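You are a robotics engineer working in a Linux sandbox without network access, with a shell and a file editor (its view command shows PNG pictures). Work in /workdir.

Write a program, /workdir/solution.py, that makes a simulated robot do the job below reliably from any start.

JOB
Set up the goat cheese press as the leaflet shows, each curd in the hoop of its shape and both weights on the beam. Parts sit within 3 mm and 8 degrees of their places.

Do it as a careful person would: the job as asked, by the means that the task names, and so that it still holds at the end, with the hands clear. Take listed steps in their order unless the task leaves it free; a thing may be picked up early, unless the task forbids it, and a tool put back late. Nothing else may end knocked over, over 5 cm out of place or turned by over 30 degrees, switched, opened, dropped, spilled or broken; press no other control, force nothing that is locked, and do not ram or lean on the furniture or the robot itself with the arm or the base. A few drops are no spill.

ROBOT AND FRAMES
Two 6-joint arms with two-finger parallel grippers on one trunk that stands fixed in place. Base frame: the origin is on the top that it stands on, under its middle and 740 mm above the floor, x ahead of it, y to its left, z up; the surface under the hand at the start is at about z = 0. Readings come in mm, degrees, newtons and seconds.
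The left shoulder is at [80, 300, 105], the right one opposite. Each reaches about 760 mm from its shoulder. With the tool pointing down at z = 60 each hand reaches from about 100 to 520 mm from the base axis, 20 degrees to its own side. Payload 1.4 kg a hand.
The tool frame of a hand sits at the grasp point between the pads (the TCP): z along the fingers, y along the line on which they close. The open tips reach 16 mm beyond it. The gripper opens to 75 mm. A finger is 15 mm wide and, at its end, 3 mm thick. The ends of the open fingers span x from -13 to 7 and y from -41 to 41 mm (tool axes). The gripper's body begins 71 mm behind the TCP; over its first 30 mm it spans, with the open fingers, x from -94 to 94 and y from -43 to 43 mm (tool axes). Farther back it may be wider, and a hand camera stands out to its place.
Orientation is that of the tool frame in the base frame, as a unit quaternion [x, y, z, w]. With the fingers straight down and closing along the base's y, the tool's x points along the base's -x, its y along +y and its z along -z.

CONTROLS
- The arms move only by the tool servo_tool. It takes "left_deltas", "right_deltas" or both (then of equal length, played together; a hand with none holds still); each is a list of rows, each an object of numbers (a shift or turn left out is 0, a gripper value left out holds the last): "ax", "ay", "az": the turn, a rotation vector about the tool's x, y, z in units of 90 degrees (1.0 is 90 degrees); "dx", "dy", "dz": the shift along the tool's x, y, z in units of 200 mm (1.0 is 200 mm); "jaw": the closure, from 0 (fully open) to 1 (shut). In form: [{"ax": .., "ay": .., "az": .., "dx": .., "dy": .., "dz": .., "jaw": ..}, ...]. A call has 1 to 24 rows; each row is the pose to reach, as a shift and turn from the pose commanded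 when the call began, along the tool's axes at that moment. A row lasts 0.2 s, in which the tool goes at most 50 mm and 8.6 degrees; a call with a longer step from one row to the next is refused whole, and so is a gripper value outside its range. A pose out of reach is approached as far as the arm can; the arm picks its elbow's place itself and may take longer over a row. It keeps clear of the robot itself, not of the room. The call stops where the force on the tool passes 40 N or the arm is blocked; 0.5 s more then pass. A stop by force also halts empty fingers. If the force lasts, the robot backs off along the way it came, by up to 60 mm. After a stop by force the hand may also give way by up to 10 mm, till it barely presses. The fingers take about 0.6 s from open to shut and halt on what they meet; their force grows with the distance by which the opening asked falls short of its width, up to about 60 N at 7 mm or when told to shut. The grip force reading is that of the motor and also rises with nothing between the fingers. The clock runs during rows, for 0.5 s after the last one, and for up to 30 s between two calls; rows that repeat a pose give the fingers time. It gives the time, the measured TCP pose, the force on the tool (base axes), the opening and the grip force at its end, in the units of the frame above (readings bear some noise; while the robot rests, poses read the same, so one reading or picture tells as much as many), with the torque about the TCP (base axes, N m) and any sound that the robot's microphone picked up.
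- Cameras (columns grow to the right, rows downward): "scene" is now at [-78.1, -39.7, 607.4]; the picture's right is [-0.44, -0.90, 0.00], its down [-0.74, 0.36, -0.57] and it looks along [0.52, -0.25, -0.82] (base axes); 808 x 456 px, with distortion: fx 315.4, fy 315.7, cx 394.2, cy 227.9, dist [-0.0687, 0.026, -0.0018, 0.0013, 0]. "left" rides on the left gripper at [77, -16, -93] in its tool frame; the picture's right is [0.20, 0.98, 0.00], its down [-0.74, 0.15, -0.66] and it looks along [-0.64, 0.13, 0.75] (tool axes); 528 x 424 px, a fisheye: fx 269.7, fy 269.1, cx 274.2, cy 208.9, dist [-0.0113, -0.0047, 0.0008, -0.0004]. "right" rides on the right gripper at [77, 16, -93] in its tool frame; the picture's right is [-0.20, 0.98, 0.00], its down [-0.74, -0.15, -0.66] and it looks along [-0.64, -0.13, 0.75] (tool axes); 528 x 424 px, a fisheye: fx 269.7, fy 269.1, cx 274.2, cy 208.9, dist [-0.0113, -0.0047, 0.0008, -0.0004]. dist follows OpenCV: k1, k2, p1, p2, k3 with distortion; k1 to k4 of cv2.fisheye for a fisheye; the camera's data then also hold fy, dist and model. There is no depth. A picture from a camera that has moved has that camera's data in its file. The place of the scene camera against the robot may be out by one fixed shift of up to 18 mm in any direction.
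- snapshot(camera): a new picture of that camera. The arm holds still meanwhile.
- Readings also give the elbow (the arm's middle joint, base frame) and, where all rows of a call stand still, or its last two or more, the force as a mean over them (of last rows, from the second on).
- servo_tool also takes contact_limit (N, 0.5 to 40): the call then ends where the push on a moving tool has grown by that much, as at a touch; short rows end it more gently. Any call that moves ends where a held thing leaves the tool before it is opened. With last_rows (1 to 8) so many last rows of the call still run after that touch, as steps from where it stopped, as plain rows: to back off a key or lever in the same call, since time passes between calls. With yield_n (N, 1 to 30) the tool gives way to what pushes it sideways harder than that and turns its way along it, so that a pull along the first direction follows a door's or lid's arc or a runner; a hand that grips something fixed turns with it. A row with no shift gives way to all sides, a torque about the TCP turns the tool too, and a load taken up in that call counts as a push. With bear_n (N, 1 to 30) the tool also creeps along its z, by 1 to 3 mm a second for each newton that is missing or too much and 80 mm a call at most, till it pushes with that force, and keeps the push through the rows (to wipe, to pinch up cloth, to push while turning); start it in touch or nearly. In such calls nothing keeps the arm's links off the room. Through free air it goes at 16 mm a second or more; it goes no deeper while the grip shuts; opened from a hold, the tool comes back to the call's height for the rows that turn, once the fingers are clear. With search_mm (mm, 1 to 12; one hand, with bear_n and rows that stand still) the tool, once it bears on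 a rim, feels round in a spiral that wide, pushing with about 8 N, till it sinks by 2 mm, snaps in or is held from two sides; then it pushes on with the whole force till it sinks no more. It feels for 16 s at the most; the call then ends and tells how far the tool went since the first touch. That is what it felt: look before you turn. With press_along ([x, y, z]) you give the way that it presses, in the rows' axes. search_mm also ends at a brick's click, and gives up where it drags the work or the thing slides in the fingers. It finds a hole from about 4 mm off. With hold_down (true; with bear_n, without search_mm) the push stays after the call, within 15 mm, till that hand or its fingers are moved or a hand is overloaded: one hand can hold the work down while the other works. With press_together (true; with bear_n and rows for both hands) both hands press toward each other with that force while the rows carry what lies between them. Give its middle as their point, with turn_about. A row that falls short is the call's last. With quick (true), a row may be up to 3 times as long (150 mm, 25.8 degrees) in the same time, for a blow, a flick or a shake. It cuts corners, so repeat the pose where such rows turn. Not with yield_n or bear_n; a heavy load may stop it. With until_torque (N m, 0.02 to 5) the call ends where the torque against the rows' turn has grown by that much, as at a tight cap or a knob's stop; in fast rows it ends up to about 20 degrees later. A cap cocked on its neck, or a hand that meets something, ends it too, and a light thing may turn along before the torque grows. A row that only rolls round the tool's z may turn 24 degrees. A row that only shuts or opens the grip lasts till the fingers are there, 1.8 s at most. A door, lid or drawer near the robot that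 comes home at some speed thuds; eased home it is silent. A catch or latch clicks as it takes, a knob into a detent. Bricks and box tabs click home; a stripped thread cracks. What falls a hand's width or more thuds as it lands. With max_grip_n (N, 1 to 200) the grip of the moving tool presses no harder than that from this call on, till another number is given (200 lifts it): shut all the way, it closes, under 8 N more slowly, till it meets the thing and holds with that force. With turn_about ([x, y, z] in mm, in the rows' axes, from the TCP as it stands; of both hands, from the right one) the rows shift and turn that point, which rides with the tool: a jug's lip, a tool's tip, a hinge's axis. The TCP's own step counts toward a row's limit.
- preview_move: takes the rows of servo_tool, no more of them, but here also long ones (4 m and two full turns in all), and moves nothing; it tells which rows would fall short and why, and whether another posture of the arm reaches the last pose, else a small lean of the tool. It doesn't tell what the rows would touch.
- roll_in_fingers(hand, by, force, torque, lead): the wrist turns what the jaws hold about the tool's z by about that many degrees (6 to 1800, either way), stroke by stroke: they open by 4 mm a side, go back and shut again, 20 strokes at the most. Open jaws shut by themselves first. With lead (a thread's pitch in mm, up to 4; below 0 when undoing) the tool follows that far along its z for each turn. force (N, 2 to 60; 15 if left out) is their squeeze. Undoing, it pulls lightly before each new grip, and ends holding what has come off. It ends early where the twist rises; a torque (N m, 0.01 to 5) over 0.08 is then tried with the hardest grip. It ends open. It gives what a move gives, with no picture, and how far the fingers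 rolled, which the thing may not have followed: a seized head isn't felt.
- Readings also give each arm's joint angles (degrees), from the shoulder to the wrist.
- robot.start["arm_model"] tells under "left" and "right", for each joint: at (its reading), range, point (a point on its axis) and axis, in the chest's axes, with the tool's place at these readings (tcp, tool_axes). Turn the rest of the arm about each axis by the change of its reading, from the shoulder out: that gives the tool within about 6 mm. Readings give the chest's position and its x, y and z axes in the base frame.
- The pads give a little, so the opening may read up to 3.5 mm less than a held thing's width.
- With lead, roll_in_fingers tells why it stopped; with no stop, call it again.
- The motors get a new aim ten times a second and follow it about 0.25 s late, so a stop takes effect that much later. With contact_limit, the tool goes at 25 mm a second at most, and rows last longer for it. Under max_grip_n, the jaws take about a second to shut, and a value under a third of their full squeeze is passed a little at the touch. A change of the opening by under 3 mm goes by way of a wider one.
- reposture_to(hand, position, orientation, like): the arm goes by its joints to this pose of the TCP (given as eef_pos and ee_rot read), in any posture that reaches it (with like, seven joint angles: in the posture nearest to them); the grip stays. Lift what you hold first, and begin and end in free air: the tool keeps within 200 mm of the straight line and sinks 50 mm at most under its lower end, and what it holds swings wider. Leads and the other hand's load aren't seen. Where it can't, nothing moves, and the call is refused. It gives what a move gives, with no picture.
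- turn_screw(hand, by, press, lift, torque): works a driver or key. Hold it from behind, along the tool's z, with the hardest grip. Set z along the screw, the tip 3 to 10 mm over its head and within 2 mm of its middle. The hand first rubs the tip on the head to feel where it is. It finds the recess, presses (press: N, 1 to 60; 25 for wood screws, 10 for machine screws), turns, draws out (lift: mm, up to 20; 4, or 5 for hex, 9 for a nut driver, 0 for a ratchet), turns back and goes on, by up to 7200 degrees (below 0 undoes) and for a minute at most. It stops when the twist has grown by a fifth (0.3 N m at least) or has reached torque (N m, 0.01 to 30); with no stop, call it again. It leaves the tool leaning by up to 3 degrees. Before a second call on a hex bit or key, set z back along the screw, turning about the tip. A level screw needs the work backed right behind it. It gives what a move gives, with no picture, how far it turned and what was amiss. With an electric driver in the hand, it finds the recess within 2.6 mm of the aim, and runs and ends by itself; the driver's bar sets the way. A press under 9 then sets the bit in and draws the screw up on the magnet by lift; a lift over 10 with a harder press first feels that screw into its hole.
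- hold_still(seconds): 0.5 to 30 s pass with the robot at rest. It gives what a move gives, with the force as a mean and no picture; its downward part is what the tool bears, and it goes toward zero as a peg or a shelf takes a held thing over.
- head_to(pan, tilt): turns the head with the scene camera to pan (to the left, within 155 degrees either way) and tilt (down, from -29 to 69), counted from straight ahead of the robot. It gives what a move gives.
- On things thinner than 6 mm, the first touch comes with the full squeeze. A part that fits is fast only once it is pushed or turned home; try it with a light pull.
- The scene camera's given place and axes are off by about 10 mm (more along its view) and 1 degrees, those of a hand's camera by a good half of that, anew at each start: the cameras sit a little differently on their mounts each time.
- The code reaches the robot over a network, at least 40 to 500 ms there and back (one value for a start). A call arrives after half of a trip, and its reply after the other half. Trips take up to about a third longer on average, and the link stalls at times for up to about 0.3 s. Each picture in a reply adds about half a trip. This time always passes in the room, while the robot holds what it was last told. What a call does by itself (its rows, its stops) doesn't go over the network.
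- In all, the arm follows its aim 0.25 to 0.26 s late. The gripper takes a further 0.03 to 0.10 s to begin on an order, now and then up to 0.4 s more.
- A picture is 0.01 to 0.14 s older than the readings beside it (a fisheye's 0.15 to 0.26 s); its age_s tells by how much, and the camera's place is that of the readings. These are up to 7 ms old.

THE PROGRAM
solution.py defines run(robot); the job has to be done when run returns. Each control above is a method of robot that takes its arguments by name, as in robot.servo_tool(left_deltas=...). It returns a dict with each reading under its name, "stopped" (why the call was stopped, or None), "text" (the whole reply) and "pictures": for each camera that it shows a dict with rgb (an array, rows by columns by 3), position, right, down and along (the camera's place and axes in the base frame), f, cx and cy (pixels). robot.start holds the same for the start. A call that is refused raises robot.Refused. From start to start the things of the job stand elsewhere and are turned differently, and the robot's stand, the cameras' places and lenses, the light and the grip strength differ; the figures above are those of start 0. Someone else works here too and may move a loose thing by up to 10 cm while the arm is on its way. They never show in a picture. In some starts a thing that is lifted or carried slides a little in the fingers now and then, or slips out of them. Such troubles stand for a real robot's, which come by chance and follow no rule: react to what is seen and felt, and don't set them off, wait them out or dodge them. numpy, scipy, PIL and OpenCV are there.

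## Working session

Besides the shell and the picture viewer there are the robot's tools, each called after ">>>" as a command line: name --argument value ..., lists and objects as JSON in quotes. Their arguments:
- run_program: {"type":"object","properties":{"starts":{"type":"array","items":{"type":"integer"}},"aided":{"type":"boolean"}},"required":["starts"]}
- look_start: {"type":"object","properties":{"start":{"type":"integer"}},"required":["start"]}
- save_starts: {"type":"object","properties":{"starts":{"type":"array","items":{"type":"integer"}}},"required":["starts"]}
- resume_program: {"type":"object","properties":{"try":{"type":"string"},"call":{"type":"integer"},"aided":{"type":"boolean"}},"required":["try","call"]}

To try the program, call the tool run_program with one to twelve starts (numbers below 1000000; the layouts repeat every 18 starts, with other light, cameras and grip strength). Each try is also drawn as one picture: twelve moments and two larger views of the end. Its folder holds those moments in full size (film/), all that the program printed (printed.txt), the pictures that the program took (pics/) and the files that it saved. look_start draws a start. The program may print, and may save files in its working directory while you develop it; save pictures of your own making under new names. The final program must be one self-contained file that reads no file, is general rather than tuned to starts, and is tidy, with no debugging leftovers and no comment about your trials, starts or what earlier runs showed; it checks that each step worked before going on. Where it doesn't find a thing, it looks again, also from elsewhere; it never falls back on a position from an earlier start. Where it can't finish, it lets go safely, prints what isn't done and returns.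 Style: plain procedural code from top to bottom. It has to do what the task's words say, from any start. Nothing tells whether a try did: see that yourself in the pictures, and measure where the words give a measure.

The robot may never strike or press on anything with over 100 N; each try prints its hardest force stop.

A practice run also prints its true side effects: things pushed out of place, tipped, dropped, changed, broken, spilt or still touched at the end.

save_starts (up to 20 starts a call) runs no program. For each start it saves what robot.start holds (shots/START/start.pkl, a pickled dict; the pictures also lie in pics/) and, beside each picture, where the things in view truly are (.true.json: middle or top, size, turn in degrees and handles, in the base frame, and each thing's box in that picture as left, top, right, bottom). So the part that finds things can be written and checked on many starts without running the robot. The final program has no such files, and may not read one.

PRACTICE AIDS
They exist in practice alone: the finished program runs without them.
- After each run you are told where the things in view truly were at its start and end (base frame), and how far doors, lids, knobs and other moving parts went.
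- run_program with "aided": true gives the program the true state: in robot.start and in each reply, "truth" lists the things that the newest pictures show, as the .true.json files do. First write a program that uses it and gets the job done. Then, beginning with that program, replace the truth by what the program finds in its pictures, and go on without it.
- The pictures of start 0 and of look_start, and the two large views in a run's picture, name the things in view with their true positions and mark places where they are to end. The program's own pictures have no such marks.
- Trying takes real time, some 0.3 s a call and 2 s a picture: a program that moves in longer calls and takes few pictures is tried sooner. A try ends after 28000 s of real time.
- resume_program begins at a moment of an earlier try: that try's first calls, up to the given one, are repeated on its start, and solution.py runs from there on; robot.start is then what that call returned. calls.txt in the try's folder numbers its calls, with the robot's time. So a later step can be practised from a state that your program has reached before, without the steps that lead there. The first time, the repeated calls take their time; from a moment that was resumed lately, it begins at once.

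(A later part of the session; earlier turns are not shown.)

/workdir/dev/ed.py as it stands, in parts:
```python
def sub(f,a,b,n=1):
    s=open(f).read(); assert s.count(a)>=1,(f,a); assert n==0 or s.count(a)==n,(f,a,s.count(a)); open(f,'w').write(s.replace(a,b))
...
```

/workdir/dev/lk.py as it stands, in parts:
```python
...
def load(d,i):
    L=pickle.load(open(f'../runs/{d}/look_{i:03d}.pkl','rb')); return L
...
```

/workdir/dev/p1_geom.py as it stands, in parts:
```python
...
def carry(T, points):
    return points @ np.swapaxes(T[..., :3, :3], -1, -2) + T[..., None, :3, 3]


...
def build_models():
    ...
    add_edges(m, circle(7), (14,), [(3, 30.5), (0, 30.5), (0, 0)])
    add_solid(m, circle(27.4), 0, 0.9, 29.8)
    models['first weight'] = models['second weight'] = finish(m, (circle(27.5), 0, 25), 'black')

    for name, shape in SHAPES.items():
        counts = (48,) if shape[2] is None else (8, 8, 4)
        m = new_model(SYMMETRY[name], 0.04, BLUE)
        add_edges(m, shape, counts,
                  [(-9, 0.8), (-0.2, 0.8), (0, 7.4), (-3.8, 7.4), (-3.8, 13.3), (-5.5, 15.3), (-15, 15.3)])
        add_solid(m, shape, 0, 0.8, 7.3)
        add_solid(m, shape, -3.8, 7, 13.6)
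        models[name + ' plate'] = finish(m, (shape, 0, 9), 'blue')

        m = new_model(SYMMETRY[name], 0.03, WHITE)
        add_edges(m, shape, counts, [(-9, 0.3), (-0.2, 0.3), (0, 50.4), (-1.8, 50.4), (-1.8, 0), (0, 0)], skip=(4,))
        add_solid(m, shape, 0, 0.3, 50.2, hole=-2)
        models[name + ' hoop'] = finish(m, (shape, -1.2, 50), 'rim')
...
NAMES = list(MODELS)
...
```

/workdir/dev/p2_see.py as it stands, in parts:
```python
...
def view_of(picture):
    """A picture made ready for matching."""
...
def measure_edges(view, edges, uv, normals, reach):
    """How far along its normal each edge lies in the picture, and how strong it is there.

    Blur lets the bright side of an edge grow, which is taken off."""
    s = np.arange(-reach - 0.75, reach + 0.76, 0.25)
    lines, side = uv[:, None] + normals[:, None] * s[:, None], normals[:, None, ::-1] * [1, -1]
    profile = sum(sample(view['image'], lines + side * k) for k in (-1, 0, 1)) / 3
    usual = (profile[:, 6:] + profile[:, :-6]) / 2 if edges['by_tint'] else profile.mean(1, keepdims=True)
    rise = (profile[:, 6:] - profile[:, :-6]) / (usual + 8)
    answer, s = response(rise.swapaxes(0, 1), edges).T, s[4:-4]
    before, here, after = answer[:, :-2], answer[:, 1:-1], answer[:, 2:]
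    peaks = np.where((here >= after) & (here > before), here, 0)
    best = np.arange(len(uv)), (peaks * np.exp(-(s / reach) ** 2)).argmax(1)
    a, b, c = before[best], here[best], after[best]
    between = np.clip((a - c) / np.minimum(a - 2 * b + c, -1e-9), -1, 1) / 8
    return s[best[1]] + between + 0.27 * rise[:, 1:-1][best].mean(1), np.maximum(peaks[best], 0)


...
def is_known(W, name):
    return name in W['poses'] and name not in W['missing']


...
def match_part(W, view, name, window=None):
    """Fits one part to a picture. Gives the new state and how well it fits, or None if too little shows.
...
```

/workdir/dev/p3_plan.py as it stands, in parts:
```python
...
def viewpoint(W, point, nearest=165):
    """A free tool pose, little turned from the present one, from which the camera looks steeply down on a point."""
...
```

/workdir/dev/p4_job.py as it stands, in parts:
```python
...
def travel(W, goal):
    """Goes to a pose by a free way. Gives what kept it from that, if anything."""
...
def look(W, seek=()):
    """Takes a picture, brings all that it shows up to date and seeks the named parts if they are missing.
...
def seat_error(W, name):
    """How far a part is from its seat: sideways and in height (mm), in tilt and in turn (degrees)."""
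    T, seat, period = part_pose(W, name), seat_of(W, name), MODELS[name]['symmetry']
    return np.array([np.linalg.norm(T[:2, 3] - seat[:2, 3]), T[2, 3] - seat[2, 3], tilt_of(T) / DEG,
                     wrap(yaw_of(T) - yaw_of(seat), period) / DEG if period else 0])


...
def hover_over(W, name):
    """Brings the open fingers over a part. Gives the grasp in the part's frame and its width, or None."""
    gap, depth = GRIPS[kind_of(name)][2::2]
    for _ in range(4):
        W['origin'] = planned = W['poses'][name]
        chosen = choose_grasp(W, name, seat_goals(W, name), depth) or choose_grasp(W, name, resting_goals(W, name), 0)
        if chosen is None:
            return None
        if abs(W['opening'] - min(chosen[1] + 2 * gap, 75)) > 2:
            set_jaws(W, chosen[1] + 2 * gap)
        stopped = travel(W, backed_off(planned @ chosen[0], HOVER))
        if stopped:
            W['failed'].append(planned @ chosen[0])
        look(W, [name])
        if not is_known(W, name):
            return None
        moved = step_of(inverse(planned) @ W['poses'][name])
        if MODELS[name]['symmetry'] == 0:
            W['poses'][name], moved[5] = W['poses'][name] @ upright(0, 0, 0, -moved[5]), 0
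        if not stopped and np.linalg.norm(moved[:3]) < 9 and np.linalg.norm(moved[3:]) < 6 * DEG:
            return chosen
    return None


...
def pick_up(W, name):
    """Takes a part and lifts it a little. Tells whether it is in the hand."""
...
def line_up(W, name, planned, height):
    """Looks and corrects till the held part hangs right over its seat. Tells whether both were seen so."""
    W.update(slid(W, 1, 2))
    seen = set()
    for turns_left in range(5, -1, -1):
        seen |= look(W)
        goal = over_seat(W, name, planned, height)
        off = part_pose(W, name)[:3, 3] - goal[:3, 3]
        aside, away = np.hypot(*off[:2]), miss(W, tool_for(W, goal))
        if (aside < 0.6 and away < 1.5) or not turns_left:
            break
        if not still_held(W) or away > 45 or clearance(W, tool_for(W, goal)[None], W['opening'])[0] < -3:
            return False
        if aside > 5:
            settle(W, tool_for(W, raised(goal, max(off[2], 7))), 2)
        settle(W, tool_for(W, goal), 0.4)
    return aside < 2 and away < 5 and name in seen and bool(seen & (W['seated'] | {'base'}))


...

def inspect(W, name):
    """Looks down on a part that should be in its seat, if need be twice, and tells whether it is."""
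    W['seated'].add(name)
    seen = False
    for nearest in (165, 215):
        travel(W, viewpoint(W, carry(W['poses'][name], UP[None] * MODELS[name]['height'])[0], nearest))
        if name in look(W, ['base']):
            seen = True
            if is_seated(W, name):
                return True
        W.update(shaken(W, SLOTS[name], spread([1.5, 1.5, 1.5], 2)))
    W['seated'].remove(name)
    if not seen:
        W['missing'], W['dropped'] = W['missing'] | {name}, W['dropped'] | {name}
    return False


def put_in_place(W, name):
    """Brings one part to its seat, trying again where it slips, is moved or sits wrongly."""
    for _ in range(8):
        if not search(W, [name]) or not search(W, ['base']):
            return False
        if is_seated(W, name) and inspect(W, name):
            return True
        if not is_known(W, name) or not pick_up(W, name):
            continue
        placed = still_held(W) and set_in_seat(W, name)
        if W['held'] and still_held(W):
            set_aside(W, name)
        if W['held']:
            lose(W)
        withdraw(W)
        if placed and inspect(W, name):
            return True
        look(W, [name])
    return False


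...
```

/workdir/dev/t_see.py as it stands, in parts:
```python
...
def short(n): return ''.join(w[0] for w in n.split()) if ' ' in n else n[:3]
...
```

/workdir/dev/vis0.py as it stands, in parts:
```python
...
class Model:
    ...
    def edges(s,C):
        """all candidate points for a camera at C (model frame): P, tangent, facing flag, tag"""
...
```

```bash
cd /workdir; cat dev/dbg.py dev/stub.py dev/ba3.py dev/lg.sh dev/lk.py dev/z2.py dev/ed.py; ls runs
```

```text
"""dev wrapper: logs calls, pickles states and pictures"""
import os,time,pickle,traceback,functools
import p4_job as J
from p4_job import *
from t_see import short,err,TN
LOG=open('dbg.txt','w',buffering=1); G=dict(all={},n=0,pic=0,truth={},t0=time.time(),t=0)
def say(*a): print(*a,file=LOG)
def f(a,d=1): return '['+' '.join(f'{x:.{d}f}' for x in np.ravel(a))+']'
def dump(W): return {k:v for k,v in W.items() if k!='robot'}
class Proxy:
    def __init__(s,r): s.r=r; s.start=r.start; s.Refused=r.Refused
    def __getattr__(s,k):
        def call(**kw):
            out=getattr(s.r,k)(**kw); G['n']+=1; G['t']=out.get('t',G['t'])
            if out.get('truth'): G['truth']=out['truth']; G['all'].update({t['name']:t for t in out['truth']})
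            if k=='snapshot': G['last']=out['pictures'].get('right')
            elif 'right_deltas' in kw:
                rows=kw['right_deltas']; r=rows[-1]; o={a:b for a,b in kw.items() if a!='right_deltas'}
                say(f"  #{G['n']} t{G['t']:.0f} {len(rows)}r {np.linalg.norm([r.get(a,0)*200 for a in('dx','dy','dz')]):.1f}mm",r.get('jaw',''),o or '','->',f(out['right_eef_pos']),'F',f(out['right_force']),'op',out['right_opening'],out['right_gripper_force'],'STOP '+str(out['stopped'])[:150] if out['stopped'] else '',*[l[:260].replace('right hand out of reach, approached as far as the arm can','REACH') for l in out['text'].split('\n') if any(w in l.lower() for w in('sound','short','heard','thud','click'))])
            return out
        return call
def wrap_(name,after=None):
    fn=getattr(J,name)
    @functools.wraps(fn)
    def g(W,*a,**k):
        if after is None: say(f"{name} {a[0] if a and isinstance(a[0],str) else ''} (call {G['n']}, real {time.time()-G['t0']:.0f}s)")
        if name=='put_in_place': pickle.dump(dump(W),open(f"state_{G['n']}.pkl",'wb'))
        pre=pickle.dumps(dump(W)) if name=='look' else None
        out=fn(W,*a,**k)
        if after: after(W,out,pre,a)
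        else: say(f"{name} -> {out}")
        return out
    setattr(J,name,g)
_fp=J.follow_parts
def fp(W,view):
    out=_fp(W,view); G['ms']=out[1]; return out
J.follow_parts=fp
def after_look(W,out,pre,a):
    G['pic']+=1; pickle.dump(dict(pre=pickle.loads(pre),post=dump(W),pic=G['last'],truth=G['truth'],args=a),open(f"look_{G['pic']:03d}.pkl",'wb'))
    s=' '.join(f"{short(n)}{'' if convincing(m) else '+' if n in out else '!'}{m['support']*100:.0f}/{m['surprise']:.0f}" for n,m in G['ms'].items() if m)
    new=[short(n) for n in out if n not in G['ms']]
    say(f" L{G['pic']} {s}",'new '+','.join(new) if new else '','MISSING '+str(W['missing']) if W['missing'] else '','play',f(W['play'][:3]),f"tool {f(tool_pose(W)[:3,3])}")
    n=G.get('name')
    if n and is_known(W,n) and is_known(W,'base') and (W['held'] or n in W['seated']):
        T=part_pose(W,n); S=J.seat_of(W,n); s=f"    {short(n)} vs seat {f(T[:3,3]-S[:3,3])} {f(J.seat_error(W,n)[2:])}"
        if W['held']: s+=f" inhand {f(W['poses'][n][:3,3])} {f(turn_of(W['poses'][n][:3,:3]@G['R0'].T)/DEG) if 'R0' in G else ''}"; G.setdefault('R0',W['poses'][n][:3,:3])
        e,b=err(W,n,G['truth']) if G['truth'] else None,err(W,'base',G['truth']) if G['truth'] else None
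        if e is not None: t=min([t for t in G['truth'] if t['name']==TN[n]],key=lambda t:np.linalg.norm(T[:2,3]-t['centre'][:2])); s+=f" | truth z {t['foot_top_z']} tilt {t['tilt']} err {f(e-(b if b is not None else 0))}"
        say(s)
    if not W['held']: G.pop('R0',None)
wrap_('look',after_look)
for n in ('put_in_place','pick_up','set_in_seat','set_aside','lose','travel','close_on','line_up','inspect'): wrap_(n)
_pp=J.put_in_place
def pp(W,name):
    G['name']=name; out=_pp(W,name); print(name,out,f(J.seat_error(W,name)),f"call {G['n']}"); return out
J.put_in_place=pp
def true_error(W,n):
    tr={}
    for t in G['all'].values(): tr.setdefault(t['name'],[]).append(t)
    T=part_pose(W,n); t=min([t for t in G['truth'] if t['name']==TN[n]] or tr[TN[n]],key=lambda t:np.linalg.norm(T[:2,3]-t['centre'][:2])); b=tr[TN['base']][-1]
    B=upright(*b['centre'][:2],0,b['yaw']*DEG); k=kind_of(n); c=carry(inverse(B),np.array([t['centre']]))[0]
    u=RING_PLACES[n.split()[0]] if k in J.STACK else np.sign(c[0])*45 if k=='weight' else 0
    z=26+J.STACK[k] if k in J.STACK else {'tray':22,'beam':111,'weight':127}[k]; sy=MODELS[n]['symmetry']
    return np.array([c[0]-u,c[1],t['foot_top_z'][0]-z,t['tilt'],wrap((t['yaw']-b['yaw'])*DEG,sy)/DEG if sy else 0])
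_is=J.is_seated
def is_(W,n):
    out=_is(W,n)
    if not G['truth'] or n not in W['seated']: return out
    e=true_error(W,n); ok=np.hypot(*e[:2])<3.6 and abs(e[2])<2.2 and e[3]<3
    say(f"SEATED? {n} est {out} {f(J.seat_error(W,n))} true {ok} {f(e)}")
    return ok if G.get('cheat') else out
J.is_seated=is_
def guarded(fn,robot):
    try: fn(Proxy(robot))
    except Exception: say(traceback.format_exc()); print(traceback.format_exc()[-700:])
    print('real',round(time.time()-G['t0']),'sim',G['t'],'calls',G['n'],'looks',G['pic'])
import os; os.environ['OMP_NUM_THREADS']='1'; os.environ['OPENBLAS_NUM_THREADS']='1'
import sys; sys.path.insert(0,'/workdir/dev')
import dbg
def run(robot):
    dbg.G['cheat']=False
    dbg.guarded(dbg.J.run,robot)
"""bundle adjustment of edge geometry from aided runs; python3 ba3.py runs..."""
from lk import *
import p1_geom as P, p2_see as S, collections
from scipy.spatial import cKDTree
import scipy.sparse as sp
from scipy.linalg import cho_factor,cho_solve
np.set_printoptions(precision=2,suppress=True,linewidth=170)
REC=collections.defaultdict(list); _ae=P.add_edges
def ae(model,shape,counts,profile,centre=(0,0),colour=None,skip=()):
    nr,nw=len(model['rings']),len(model['walls']); _ae(model,shape,counts,profile,centre,colour,skip)
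    REC[id(model)].append((shape,centre,profile,model['rings'][nr:],model['walls'][nw:],skip))
P.add_edges=ae; M=P.build_models(); PAR={}; VAL={}
def par(k,v): 
    if k not in PAR: PAR[k]=len(PAR); VAL[k]=v
    return PAR[k]
SH={v:k for k,v in SHAPES.items()}
def shape_cols(kind,shape,centre,pts,nr,off):
    """list of (param,dxyz)"""
    out=[]; rel=pts[:,:2]-centre; z=0*rel[:,:1]; a,b,r=shape
    nm=SH.get(shape) or f'{kind}{a}'
    if r is None and a==b: da=nr; db=None
    elif r is None: da=np.c_[rel[:,0]/(a+off),z]; db=np.c_[z,rel[:,1]/(b+off)]
    else: da=np.c_[np.sign(rel[:,0])*(abs(nr[:,0])>1e-3),z]; db=np.c_[z,np.sign(rel[:,1])*(abs(nr[:,1])>1e-3)]
    if a==b:
        if nm=='square': out.append((par(('shape',nm,'a'),a),np.c_[da+db,z]))
    else:
        if nm=='oval': out.append((par(('shape',nm,'a'),a),np.c_[da,z]))
        out.append((par(('shape',nm,'b'),b),np.c_[db,z])) if nm=='oval' else out.append((par(('shape',nm,'a(only)'),a),np.c_[da,z]))
    if r:
        c=(abs(nr[:,0])>1e-3)&(abs(nr[:,1])>1e-3); out.append((par(('shape',nm,'r'),r),np.c_[(nr-np.sign(rel))*c[:,None],z]))
    for ax in (0,1):
        if centre[ax] or (kind=='tray' and shape in SH and ax==0):
            e=np.zeros((len(pts),3)); e[:,ax]=np.sign(centre[ax]) if kind!='tray' else 1
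            out.append((par(('at',kind,nm,ax,abs(centre[ax])),abs(centre[ax]) if kind!='tray' else centre[ax]),e))
    return out
TAB={}
for n,m in list(M.items())+[(n+' sunk',m['sunk']) for n,m in M.items() if 'sunk' in m]:
    if n=='leaflet': continue
    kind=n.split()[-1]; rp=[];rc=[];wp=[];wc=[]
    for shape,centre,profile,rings,walls,skip in REC[id(m)]:
        tag='S' if shape in SH else shape[0]
        idx=[i for i in range(1,len(profile)-1) if i not in skip]
        for i,R in zip(idx,rings):
            off,z=profile[i]; nr=R[:,[4,3]]*[1,-1]; cols=shape_cols(kind,shape,centre,R[:,:3],nr,off)
            cols+=[(par((kind,tag,i,'off'),off),np.c_[nr,0*nr[:,0]]),(par((kind,tag,i,'z'),z),np.tile(UP,(len(R),1)))]
            rp.append(R[:,:3]); rc+=[[(p,d[j]) for p,d in cols] for j in range(len(R))]
        for k,(pts,nr,hs,_) in enumerate(walls):
            off=[profile[i][0] for i in range(1,len(profile)-1) if profile[i][1]<hs[0]<profile[i+1][1]][0]
            cols=shape_cols(kind,shape,centre,pts,nr,off)+[(par((kind,tag,f'wall{k}','off'),off),np.c_[nr,0*nr[:,0]])]
            for h in hs: wp.append(np.c_[pts,np.full(len(pts),h)]); wc+=[[(p,d[j]) for p,d in cols] for j in range(len(pts))]
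    TAB[n]=(cKDTree(np.vstack(rp)),rc,cKDTree(np.vstack(wp)) if wp else None,wc)
BIAS=par(('bias',),0); BB=par(('bias','blue','px'),0); NG=len(PAR)
def geo(n,pts):
    D=np.zeros((len(pts),3,NG)); rt,rc,wt,wc=TAB[n]; d,ix=rt.query(pts)
    for j in range(len(pts)):
        for p,v in (rc[ix[j]] if d[j]<1e-4 else wc[wt.query(pts[j])[1]]): D[j,:,p]+=v
    return D
FLO={0:0,8:8,22:22,26:26,33:33,41:41,71:71,111:111,127:127}
def collect(runs):
    obs=[]; X={}; pri={}
    for d in runs:
        d,*lim=d.split(':'); n=int(lim[0]) if lim else len(glob.glob(f'../runs/{d}/look_*.pkl')); seg=0; prev=None
        for i in range(3,n+1):
            L=load(d,i); W=L['post']; view=view_of(L['pic']); cam=camera_pose(W); here=[]
            if W['held']!=prev: seg+=1; prev=W['held']
            for name in W['poses']:
                if name=='leaflet' or not is_known(W,name): continue
                ts=[t for t in L['truth'] if t['name']==TN[name]]; T=part_pose(W,name)
                if not ts: continue
                t=min(ts,key=lambda t:np.hypot(*(T[:2,3]-t['centre'][:2])))
                if np.hypot(*(T[:2,3]-t['centre'][:2]))>35: continue
                held=name==W['held']
                if not held and (t['tilt']>0 or t['foot_top_z'][0] not in FLO): continue
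                if np.linalg.norm(pose_in_camera(W,name)[:3,3])>420: continue
                m=match_part(shaken(W,SLOTS[name],spread(.5,.5)),view,name)
                if not m or m['support']<.6: continue
                sa=m['seen_as']; e=visible_edges(W,view,name,sa)
                if len(e['points'])<14: continue
                uv,nr,J=edge_slopes(view,e,sa); o,st=measure_edges(view,e,uv,nr,3)
                Jg=np.einsum('ni,nig->ng',J[:,:3],geo(name+' sunk'*(name in W['seated'] and 'curd' in name),e['points']))
                a=sample(view['image'],(uv+nr*(o[:,None]+1.5))[None])[0].mean(1); b=sample(view['image'],(uv+nr*(o[:,None]-1.5))[None])[0].mean(1); Jg[:,BB if 'plate' in name else BIAS]=(b-a)/(a+b+1)*2
                use=np.flatnonzero(np.abs(Jg).sum(0)>0)
                sy=MODELS[name]['symmetry']; yaw=yaw_of(T)-wrap(yaw_of(T)-t['yaw']*DEG,min(sy,np.pi)) if sy else yaw_of(T)
                key=(d,name,'held',seg) if held else (d,name,tuple(t['centre']),t['yaw'],round(yaw/1.0) if sy else 0)
                TT=upright(*t['centre'][:2],FLO.get(t['foot_top_z'][0],0),yaw)
                if key not in X: X[key]=sa if held else TT; pri[key]=None if held else (TT,sy)
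                if not held and not sy: tw=yaw_of(X[key])-yaw_of(T)
                else: tw=0
                here.append(dict(cam=(d,i),key=key,sa=sa,tw=tw,J=J,Jg=Jg[:,use].astype('f4'),use=use,o=o,st=st,name=name,held=held,centre=t['centre'],dist=np.linalg.norm(sa[:3,3])))
            st=[h for h in here if not h['held']]
            if len(st)>=1:
                h=max(st,key=lambda h:len(h['o'])*(MODELS[h['name']]['symmetry']>0)); X[(d,i)]=X[h['key']]@upright(0,0,0,-h['tw'])@inverse(h['sa']); pri[(d,i)]=None; obs+=here
    return obs,X,pri
def solve(obs,X,pri,its=7):
    IX={k:NG+6*i for i,k in enumerate(X)}; N=NG+6*len(X); g=np.zeros(NG)
    for it in range(its):
        H=np.zeros((N,N)); b=np.zeros(N); stats=collections.defaultdict(list); sc=[3,2,1.2,.8,.6,.5,.5,.5,.5][it]
        def add(ix,J,r,w): H[np.ix_(ix,ix)]+=J.T@(J*w[:,None]); b[ix]+=J.T@(w*r)
        for ob in obs:
            C,T=X[ob['cam']],X[ob['key']]; ic,ip=IX[ob['cam']]+np.arange(6),IX[ob['key']]+np.arange(6)
            rel=T if ob['held'] else inverse(C)@T; Z=np.eye(4)
            if not MODELS[ob['name']]['symmetry']: Z=upright(0,0,0,yaw_of(inverse(rel)@ob['sa']))
            A=adjoint(inverse(Z)); r=ob['o']-ob['J']@step_of(inverse(ob['sa'])@rel@Z)-ob['Jg']@g[ob['use']]
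            w=np.clip(ob['st']/.2,0,1)/(1+(r/sc)**2)/.5**2*min(1,60/len(r))**.5*.3; ob['r']=r
            Jp=ob['J']@A
            if ob['held']:
                add(np.r_[ip,ob['use']],np.hstack([Jp,ob['Jg']]),r,w)
                c=np.array([0,0,MODELS[ob['name']]['height']/2]); R=(C@T)[:3,:3]; Jc=R@np.c_[np.eye(3),-np.cross(np.eye(3),c)]
                rr=ob['centre']-carry(C@T,c[None])[0]
                add(np.r_[ip,ic],np.hstack([Jc,Jc@adjoint(inverse(T))]),rr,1/.6**2/(1+(rr/1.5)**2))
            else: add(np.r_[ip,ic,ob['use']],np.hstack([Jp,-Jp@adjoint(inverse(rel)),ob['Jg']]),r,w)
            stats[ob['name'].split()[-1]].append(r[ob['st']>.1])
        for k,ix in IX.items():
            ix=ix+np.arange(6); H[ix,ix]+=1/spread(10,5)**2
            if pri[k]: add(ix,np.eye(6),step_of(inverse(X[k])@pri[k][0]),1/spread([.35,.35,.08],[.05,.05,.35])**2)
        add(np.arange(NG),np.eye(NG),-g,np.full(NG,1/1.0**2))
        cf=cho_factor(H); dx=cho_solve(cf,b); g+=dx[:NG]
        for k,ix in IX.items(): X[k]=X[k]@nudge(dx[ix:ix+6])
    print({k:round(float(np.median(np.abs(np.concatenate(v)))),2) for k,v in stats.items()})
    return g,np.sqrt(np.diag(cho_solve(cf,np.eye(N)[:,:NG])[:NG]))
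if __name__=='__main__':
    obs,X,pri=collect(sys.argv[1:]); g,sd=solve(obs,X,pri); pickle.dump((obs,X,pri,g),open('ba3.pkl','wb'))
    rows=collections.defaultdict(list)
    for k,i in PAR.items(): rows[k[:2]].append(f"{'/'.join(map(str,k[2:]))} {VAL[k]:g}>{VAL[k]+g[i]:.2f}"+('?' if sd[i]>.3 else '') if k!=('bias',) else f'{g[i]:.2f}')
    for k,v in rows.items():
        if k[0] in os.environ.get('SHOW',k[0]): print(*k,':',', '.join(v))
#!/bin/bash
# lg.sh run 'from-pattern' nlines [all]
awk -v pat="$2" '$0~pat{p=1} p' /workdir/runs/$1/dbg.txt | if [ -n "$4" ]; then cat; else grep -vE "^travel  \(|^travel -> None|^  #[0-9]+ t[0-9]+ [0-9]+r [0-9.]+mm   ->.*[0-9] $"; fi | sed -e "s/{'max_grip_n': \([0-9]*\)}/g\1/; s/{'contact_limit': [0-9]*}/cl/; s/\(0\.[0-9][0-9][0-9]\)[0-9]*/\1/; s/stopped in row \([0-9]*\) (right hand): the force on the tool changed.*/touch r\1/; s/ play \[[^]]*\]//; s/(the readings are.*//" | cut -c1-175 | head -$3
"""python3 lk.py rundir 15,16 [pre|post] [scale] : overlay sheets"""
import os; os.environ['OMP_NUM_THREADS']='1'
import sys,pickle
from t_see import *
def load(d,i):
    L=pickle.load(open(f'../runs/{d}/look_{i:03d}.pkl','rb')); return L
if __name__=='__main__':
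    d=sys.argv[1]; ims=[]
    which=sys.argv[3] if len(sys.argv)>3 else 'post'
    sc=float(sys.argv[4]) if len(sys.argv)>4 else 1.5
    for i in map(int,sys.argv[2].split(',')):
        L=load(d,i); W=L[which if which!='raw' else 'post']; view=view_of(L['pic'])
        W['reading']=view['given']@inverse(W['given mount'])
        ims.append(overlay(W,view,L['pic'],sc,names=[n for n in W['poses'] if is_known(W,n)] if which!='raw' else ['leaflet']))
    sheet(ims,2 if len(ims)>1 else 1,'a')
"""python3 z2.py run:look:part[:pre][:nofit] ..."""
from zoom import *
FULL={short(n):n for n in NAMES}; ims=[]
for a in sys.argv[1:]:
    d,i,n,*o=a.split(':'); ims+=zoom(d,int(i),FULL[n],'pre' if 'pre' in o else 'post',330,'nofit' not in o)
sheet(ims,4,'a')
def sub(f,a,b,n=1):
    s=open(f).read(); assert s.count(a)>=1,(f,a); assert n==0 or s.count(a)==n,(f,a,s.count(a)); open(f,'w').write(s.replace(a,b))
def between(f,a,b,new):
    s=open(f).read(); i=s.index(a); j=s.index(b,i+1) if b else len(s); open(f,'w').write(s[:i]+new+s[j:])
002_start1
003_start0
004_start0
005_start1
005_start2
005_start3
006_start0
006_start1
007_start0
007_start1
007_start2
008_start0
008_start2
008_start3
008_start4
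009_start0
010_start0
011_start0
011_start3
011_start5
011_start6
011_start7
011_start8
```

```bash
cd /workdir/dev; export OMP_NUM_THREADS=1; python3 - <<'E'
from ed import *
sub('p2_see.py',"return s[best[1]] + between + 0.27 * rise[:, 1:-1][best].mean(1), np.maximum(peaks[best], 0)","growth = (2.0 if edges['by_tint'] else 0.27) * rise[:, 1:-1][best].mean(1)\n    return s[best[1]] + between + growth, np.maximum(peaks[best], 0)")
E
time SHOW="plate sunk bias" python3 ba3.py 008_start2 008_start4 011_start7:79 011_start3:31 011_start0:36 011_start5:30 011_start6:29
```

```text
{'base': 0.17, 'plate': 0.18, 'follower': 0.14, 'hoop': 0.19, 'beam': 0.1, 'tray': 0.24, 'weight': 0.2, 'curd': 0.16, 'board': 0.59}
at base : base5/0/140.0 140>139.97, base9/0/140.0 140>140.00, base3/0/90 90>90.04, base3/1/54.4 54.4>54.34, base3/0/124.5 124.5>124.48, base3/1/25 25>24.96
at tray : round/0/78.0 -78>-77.92, oval/0/1.0 1>1.05, square/0/78.0 78>78.05
at beam : beam5.9/0/140.0 140>139.91, beam4.45/0/45.0 45>45.02
plate S : 1/off -0.2>-0.47, 1/z 0.8>0.85, 2/off 0>0.02, 2/z 7.4>7.37, 3/off -3.8>-3.63?, 3/z 7.4>7.41?, 4/off -3.8>-3.53, 4/z 13.3>12.95, 5/off -5.5>-5.20, 5/z 15.3>15.28, wall0/off -0.2>-0.23, wall1/off -3.8>-3.65
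sunk S : 1/off -7>-7.09, 1/z 30.3>30.42
bias : 0.06
bias blue : px 0>0.42
real	2m10.489s
user	2m8.270s
sys	0m2.008s
```

```bash
cd /workdir/dev; export OMP_NUM_THREADS=1; python3 - <<'E'
from ed import *
sub('p2_see.py',"(2.0 if edges['by_tint'] else 0.27)","(2.6 if edges['by_tint'] else 0.27)")
sub('p1_geom.py',"[(-9, 0.8), (-0.2, 0.8), (0, 7.4), (-3.8, 7.4), (-3.8, 13.3), (-5.5, 15.3), (-15, 15.3)]","[(-9, 0.8), (-0.4, 0.8), (0, 7.4), (-3.7, 7.4), (-3.7, 13.0), (-5.3, 15.3), (-15, 15.3)]")
E
cat zoom.py | head -40; cat > t_seat.py <<'E'
"""replay looks offline from 'pre' state: python3 t_seat.py run:look:part ..."""
from lk import *
import p4_job as J
FULL={short(n):n for n in NAMES}
np.set_printoptions(precision=1,suppress=True)
class R:
    def snapshot(s,camera): return {'pictures':{'right':s.pic}}
for a in sys.argv[1:]:
    d,i,n=a.split(':'); L=load(d,int(i)); W=L['pre']; W['robot']=R(); W['robot'].pic=L['pic']; n=FULL[n]
    out=J.look(W); m=match_part(W,view_of(L['pic']),n)
    print(a,n in out,J.seat_error(W,n),m and (round(m['support'],2),m['count'],round(m['share'],2)))
E
grep -h -B3 "SEATED.*est False" ../runs/011_start*/dbg.txt | grep -E "^ L|SEATED" | cut -c1-150 | head -30
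```

```text
from lk import *
def zoom(d,i,n,which='post',S=390,fit=True):
    L=load(d,i); W=L[which]; view=view_of(L['pic']); W['reading']=view['given']@inverse(W['given mount'])
    m=match_part(W,view,n); sa=m['seen_as'] if m and fit else pose_in_camera(W,n)
    e=visible_edges(W,view,n,sa); uv,nr,_=edge_slopes(view,e,sa); o,st=measure_edges(view,e,uv,nr,2); ex=np.minimum(np.linalg.norm(e['contrast'],axis=1),1)
    c=(uv.min(0)+uv.max(0))/2; h=(uv.max(0)-uv.min(0)).max()/2+8; k=S/2/h
    M=np.array([[k,0,S/2-k*c[0]],[0,k,S/2-k*c[1]]]); im=cv2.warpAffine(L['pic']['rgb'],M,(S,S),flags=cv2.INTER_CUBIC)
    im=(np.clip(im/np.percentile(im,99.5),0,1)**.8*255).astype('uint8'); im2=im.copy()
    for u,n_,oo,s,x in zip(uv,nr,o,st,ex):
        p=M@np.r_[u,1]; col=(0,255,0) if abs(oo)<1.1 and s>.03+.08*x else (255,255,0) if s>.03+.08*x else (255,0,0)
        cv2.circle(im2,tuple(np.round(p*16).astype(int)),22,col,-1,cv2.LINE_AA,4)
    cv2.putText(im,f"{i} {short(n)} {m['support']*100:.0f}" if m else 'none',(4,16),0,.55,(255,255,0),1)
    return [im,im2]
if __name__=='__main__':
    FULL={short(n):n for n in NAMES}; ims=[]
    for a in sys.argv[2:]:
        i,n=a.split(':'); ims+=zoom(sys.argv[1],int(i),FULL[n])
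    sheet(ims,4,'a')
 L36 tra80/2 bas94/5 rh78/4 rp+54/7 bea100/0 op100/0   play [-0.5 0.3 0.1] tool [340.0 -245.4 94.1]
SEATED? round plate est False [0.8 7.9 1.1 0.0] true True [-0.2 -2.2 0.0 0.0 0.0]
 L37 tra79/6 bas96/7 sw98/1 rp100/5 bea98/0 sp95/3   play [-0.0 -0.4 0.7] tool [320.9 -244.9 147.7]
SEATED? round plate est False [1.0 10.8 1.8 0.0] true True [-0.2 -2.2 0.0 0.0 0.0]
 L32 tra74/2 bas93/3 rh83/3 op98/0 rp+57/4 bea100/0   play [-0.7 0.2 0.1] tool [332.8 -222.3 95.0]
SEATED? round plate est False [0.9 7.5 1.6 0.0] true True [-0.0 -0.7 0.0 0.0 0.0]
 L33 tra72/2 bas94/1 rp98/5 sp89/1 fw97/1 lea100/1   play [-0.0 -0.1 0.3] tool [310.5 -223.8 151.5]
SEATED? round plate est False [0.9 10.4 2.1 0.0] true True [-0.0 -0.7 0.0 0.0 0.0]
 L30 tra77/2 bas97/3 rp74/6 bea100/0 sp100/4   play [-0.5 -0.2 -0.0] tool [218.9 -240.3 139.3]
SEATED? round plate est False [1.2 2.6 0.2 0.0] true True [0.9 -0.7 0.0 0.0 0.0]
 L29 tra77/4 bas98/4 bea100/1 rp+100/35 sh+48/2   play [-0.8 0.4 0.0] tool [281.4 -241.9 148.4]
SEATED? round plate est False [0.5 9.7 1.8 0.0] true True [0.9 1.4 0.0 0.0 0.0]
 L45 tra79/1 bas95/2 rp+38/4   play [-0.1 0.1 0.4] tool [295.5 -239.8 81.4]
SEATED? round plate est False [1.1 8.4 1.2 0.0] true True [-1.1 -0.7 0.0 0.0 0.0]
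 L46 tra81/6 bas97/2 rp100/6   play [-0.9 -0.5 -0.0] tool [297.7 -235.4 136.2]
SEATED? round plate est False [1.4 11.7 1.6 0.0] true True [-1.1 -0.7 0.0 0.0 0.0]
```

```bash
cd /workdir/dev; export OMP_NUM_THREADS=1; python3 t_seat.py 011_start0:36:rp 011_start3:32:rp 011_start5:30:rp 011_start6:29:rp 011_start8:45:rp 011_start7:78:sc 011_start7:79:sc; python3 z2.py 011_start0:36:rp:pre 011_start3:32:rp:pre 011_start6:29:rp:pre 011_start8:45:rp:pre 011_start7:78:sc:pre 011_start7:79:sc:pre
```

```text
011_start0:36:rp True [0.3 0.  0.  0. ] (np.float64(1.0), 48, np.float64(1.0))
011_start3:32:rp True [0.3 0.1 0.  0. ] (np.float64(1.0), 48, np.float64(1.0))
011_start5:30:rp True [0.6 0.3 0.5 0. ] (np.float64(1.0), 48, np.float64(1.0))
011_start6:29:rp True [0.4 0.4 0.2 0. ] (np.float64(1.0), 48, np.float64(1.0))
011_start8:45:rp True [0.5 0.  0.  0. ] (np.float64(1.0), 48, np.float64(1.0))
011_start7:78:sc True [ 0.7  0.   0.1 -0. ] (np.float64(0.98), 48, np.float64(1.0))
011_start7:79:sc True [ 1.   0.4  0.1 -0.1] (np.float64(1.0), 48, np.float64(1.0))
```

View /workdir/v/a.png

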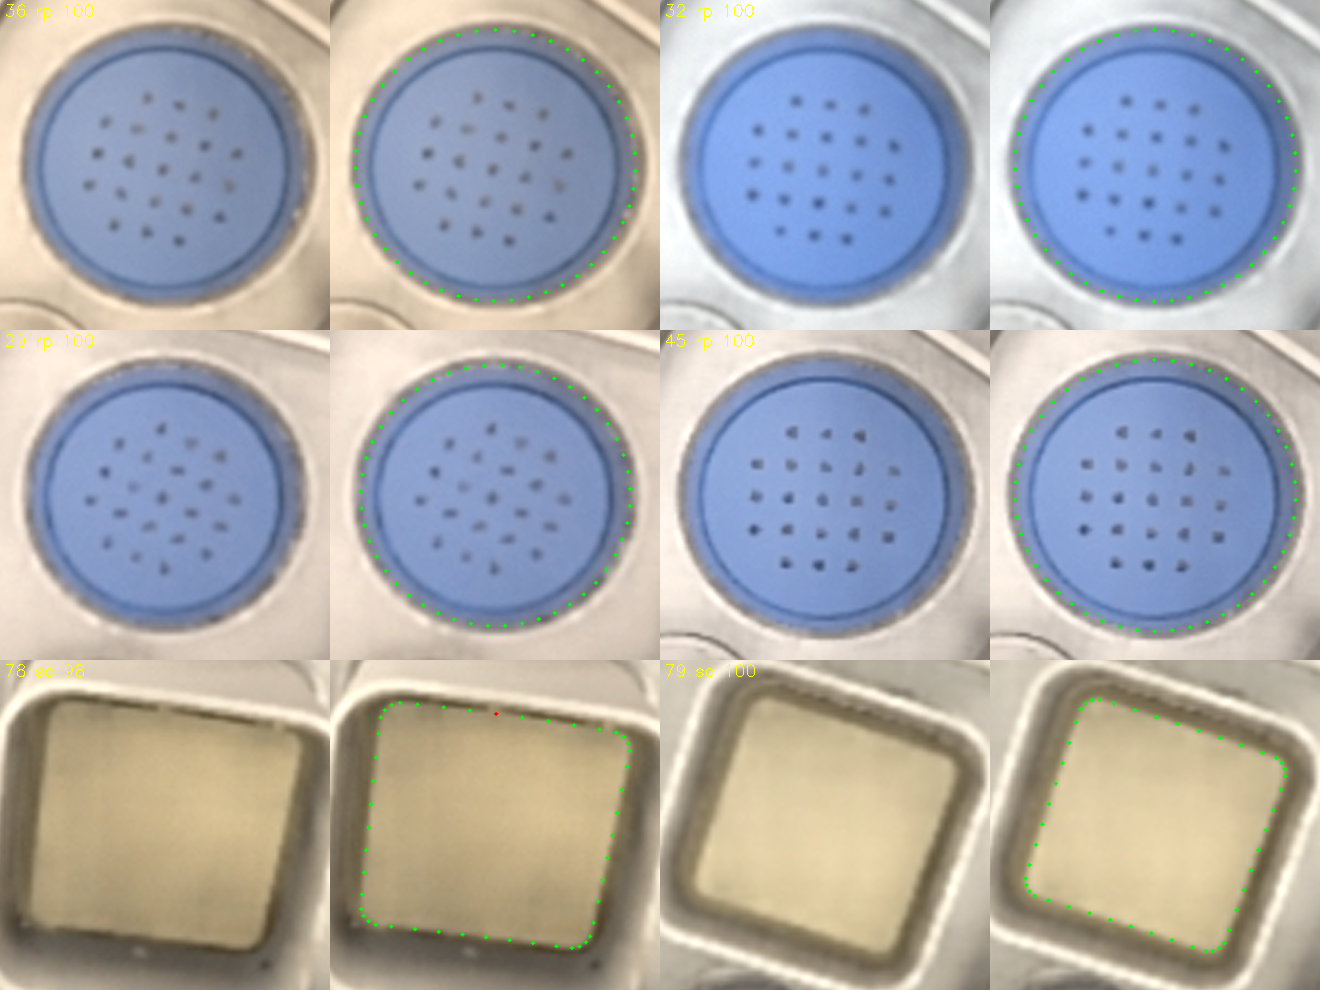

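```bash
cd /workdir/dev; export OMP_NUM_THREADS=1; python3 - <<'E'
from ed import *
sub('p4_job.py',"""    for turns_left in range(5, -1, -1):
        seen |= look(W)""","""    for turns_left in range(5, -1, -1):
        seen |= look(W)
        near_enough = 1.2 - 0.12 * turns_left""")
sub('p4_job.py',"if (aside < 0.6 and away < 1.5) or not turns_left:","if (aside < near_enough and away < 2.5 * near_enough) or not turns_left:")
sub('p4_job.py',"""def inspect(W, name):
    \"\"\"Looks down on a part that should be in its seat, if need be twice, and tells whether it is.\"\"\"
    W['seated'].add(name)
    seen = False
    for nearest in (165, 215):
        travel(W, viewpoint(W, carry(W['poses'][name], UP[None] * MODELS[name]['height'])[0], nearest))
        if name in look(W, ['base']):
""","""def look_down_on(W, name, nearest=165):
    \"\"\"Takes a picture from over a part. Tells whether the part is matched in it.\"\"\"
    travel(W, viewpoint(W, carry(W['poses'][name], UP[None] * MODELS[name]['height'])[0], nearest))
    return name in look(W, ['base', name])


def inspect(W, name):
    \"\"\"Looks at a part that should be in its seat, if need be twice, and tells whether it is.\"\"\"
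    W['seated'].add(name)
    seen = False
    for nearest in (165, 215):
        if look_down_on(W, name, nearest):
""")
sub('p4_job.py',"""        if not is_known(W, name) or not pick_up(W, name):
            continue
""","""        if not is_known(W, name):
            continue
        if not pick_up(W, name):
            if is_known(W, name) and not look_down_on(W, name):
                W['missing'] = W['missing'] | {name}
            continue
""")
E
cat /workdir/solution.py
```

```text
import os; os.environ['OMP_NUM_THREADS']='1'; os.environ['OPENBLAS_NUM_THREADS']='1'
import sys; sys.path.insert(0,'/workdir/dev')
import dbg
def run(robot):
    dbg.G['cheat']=False
    dbg.guarded(dbg.J.run,robot)
```

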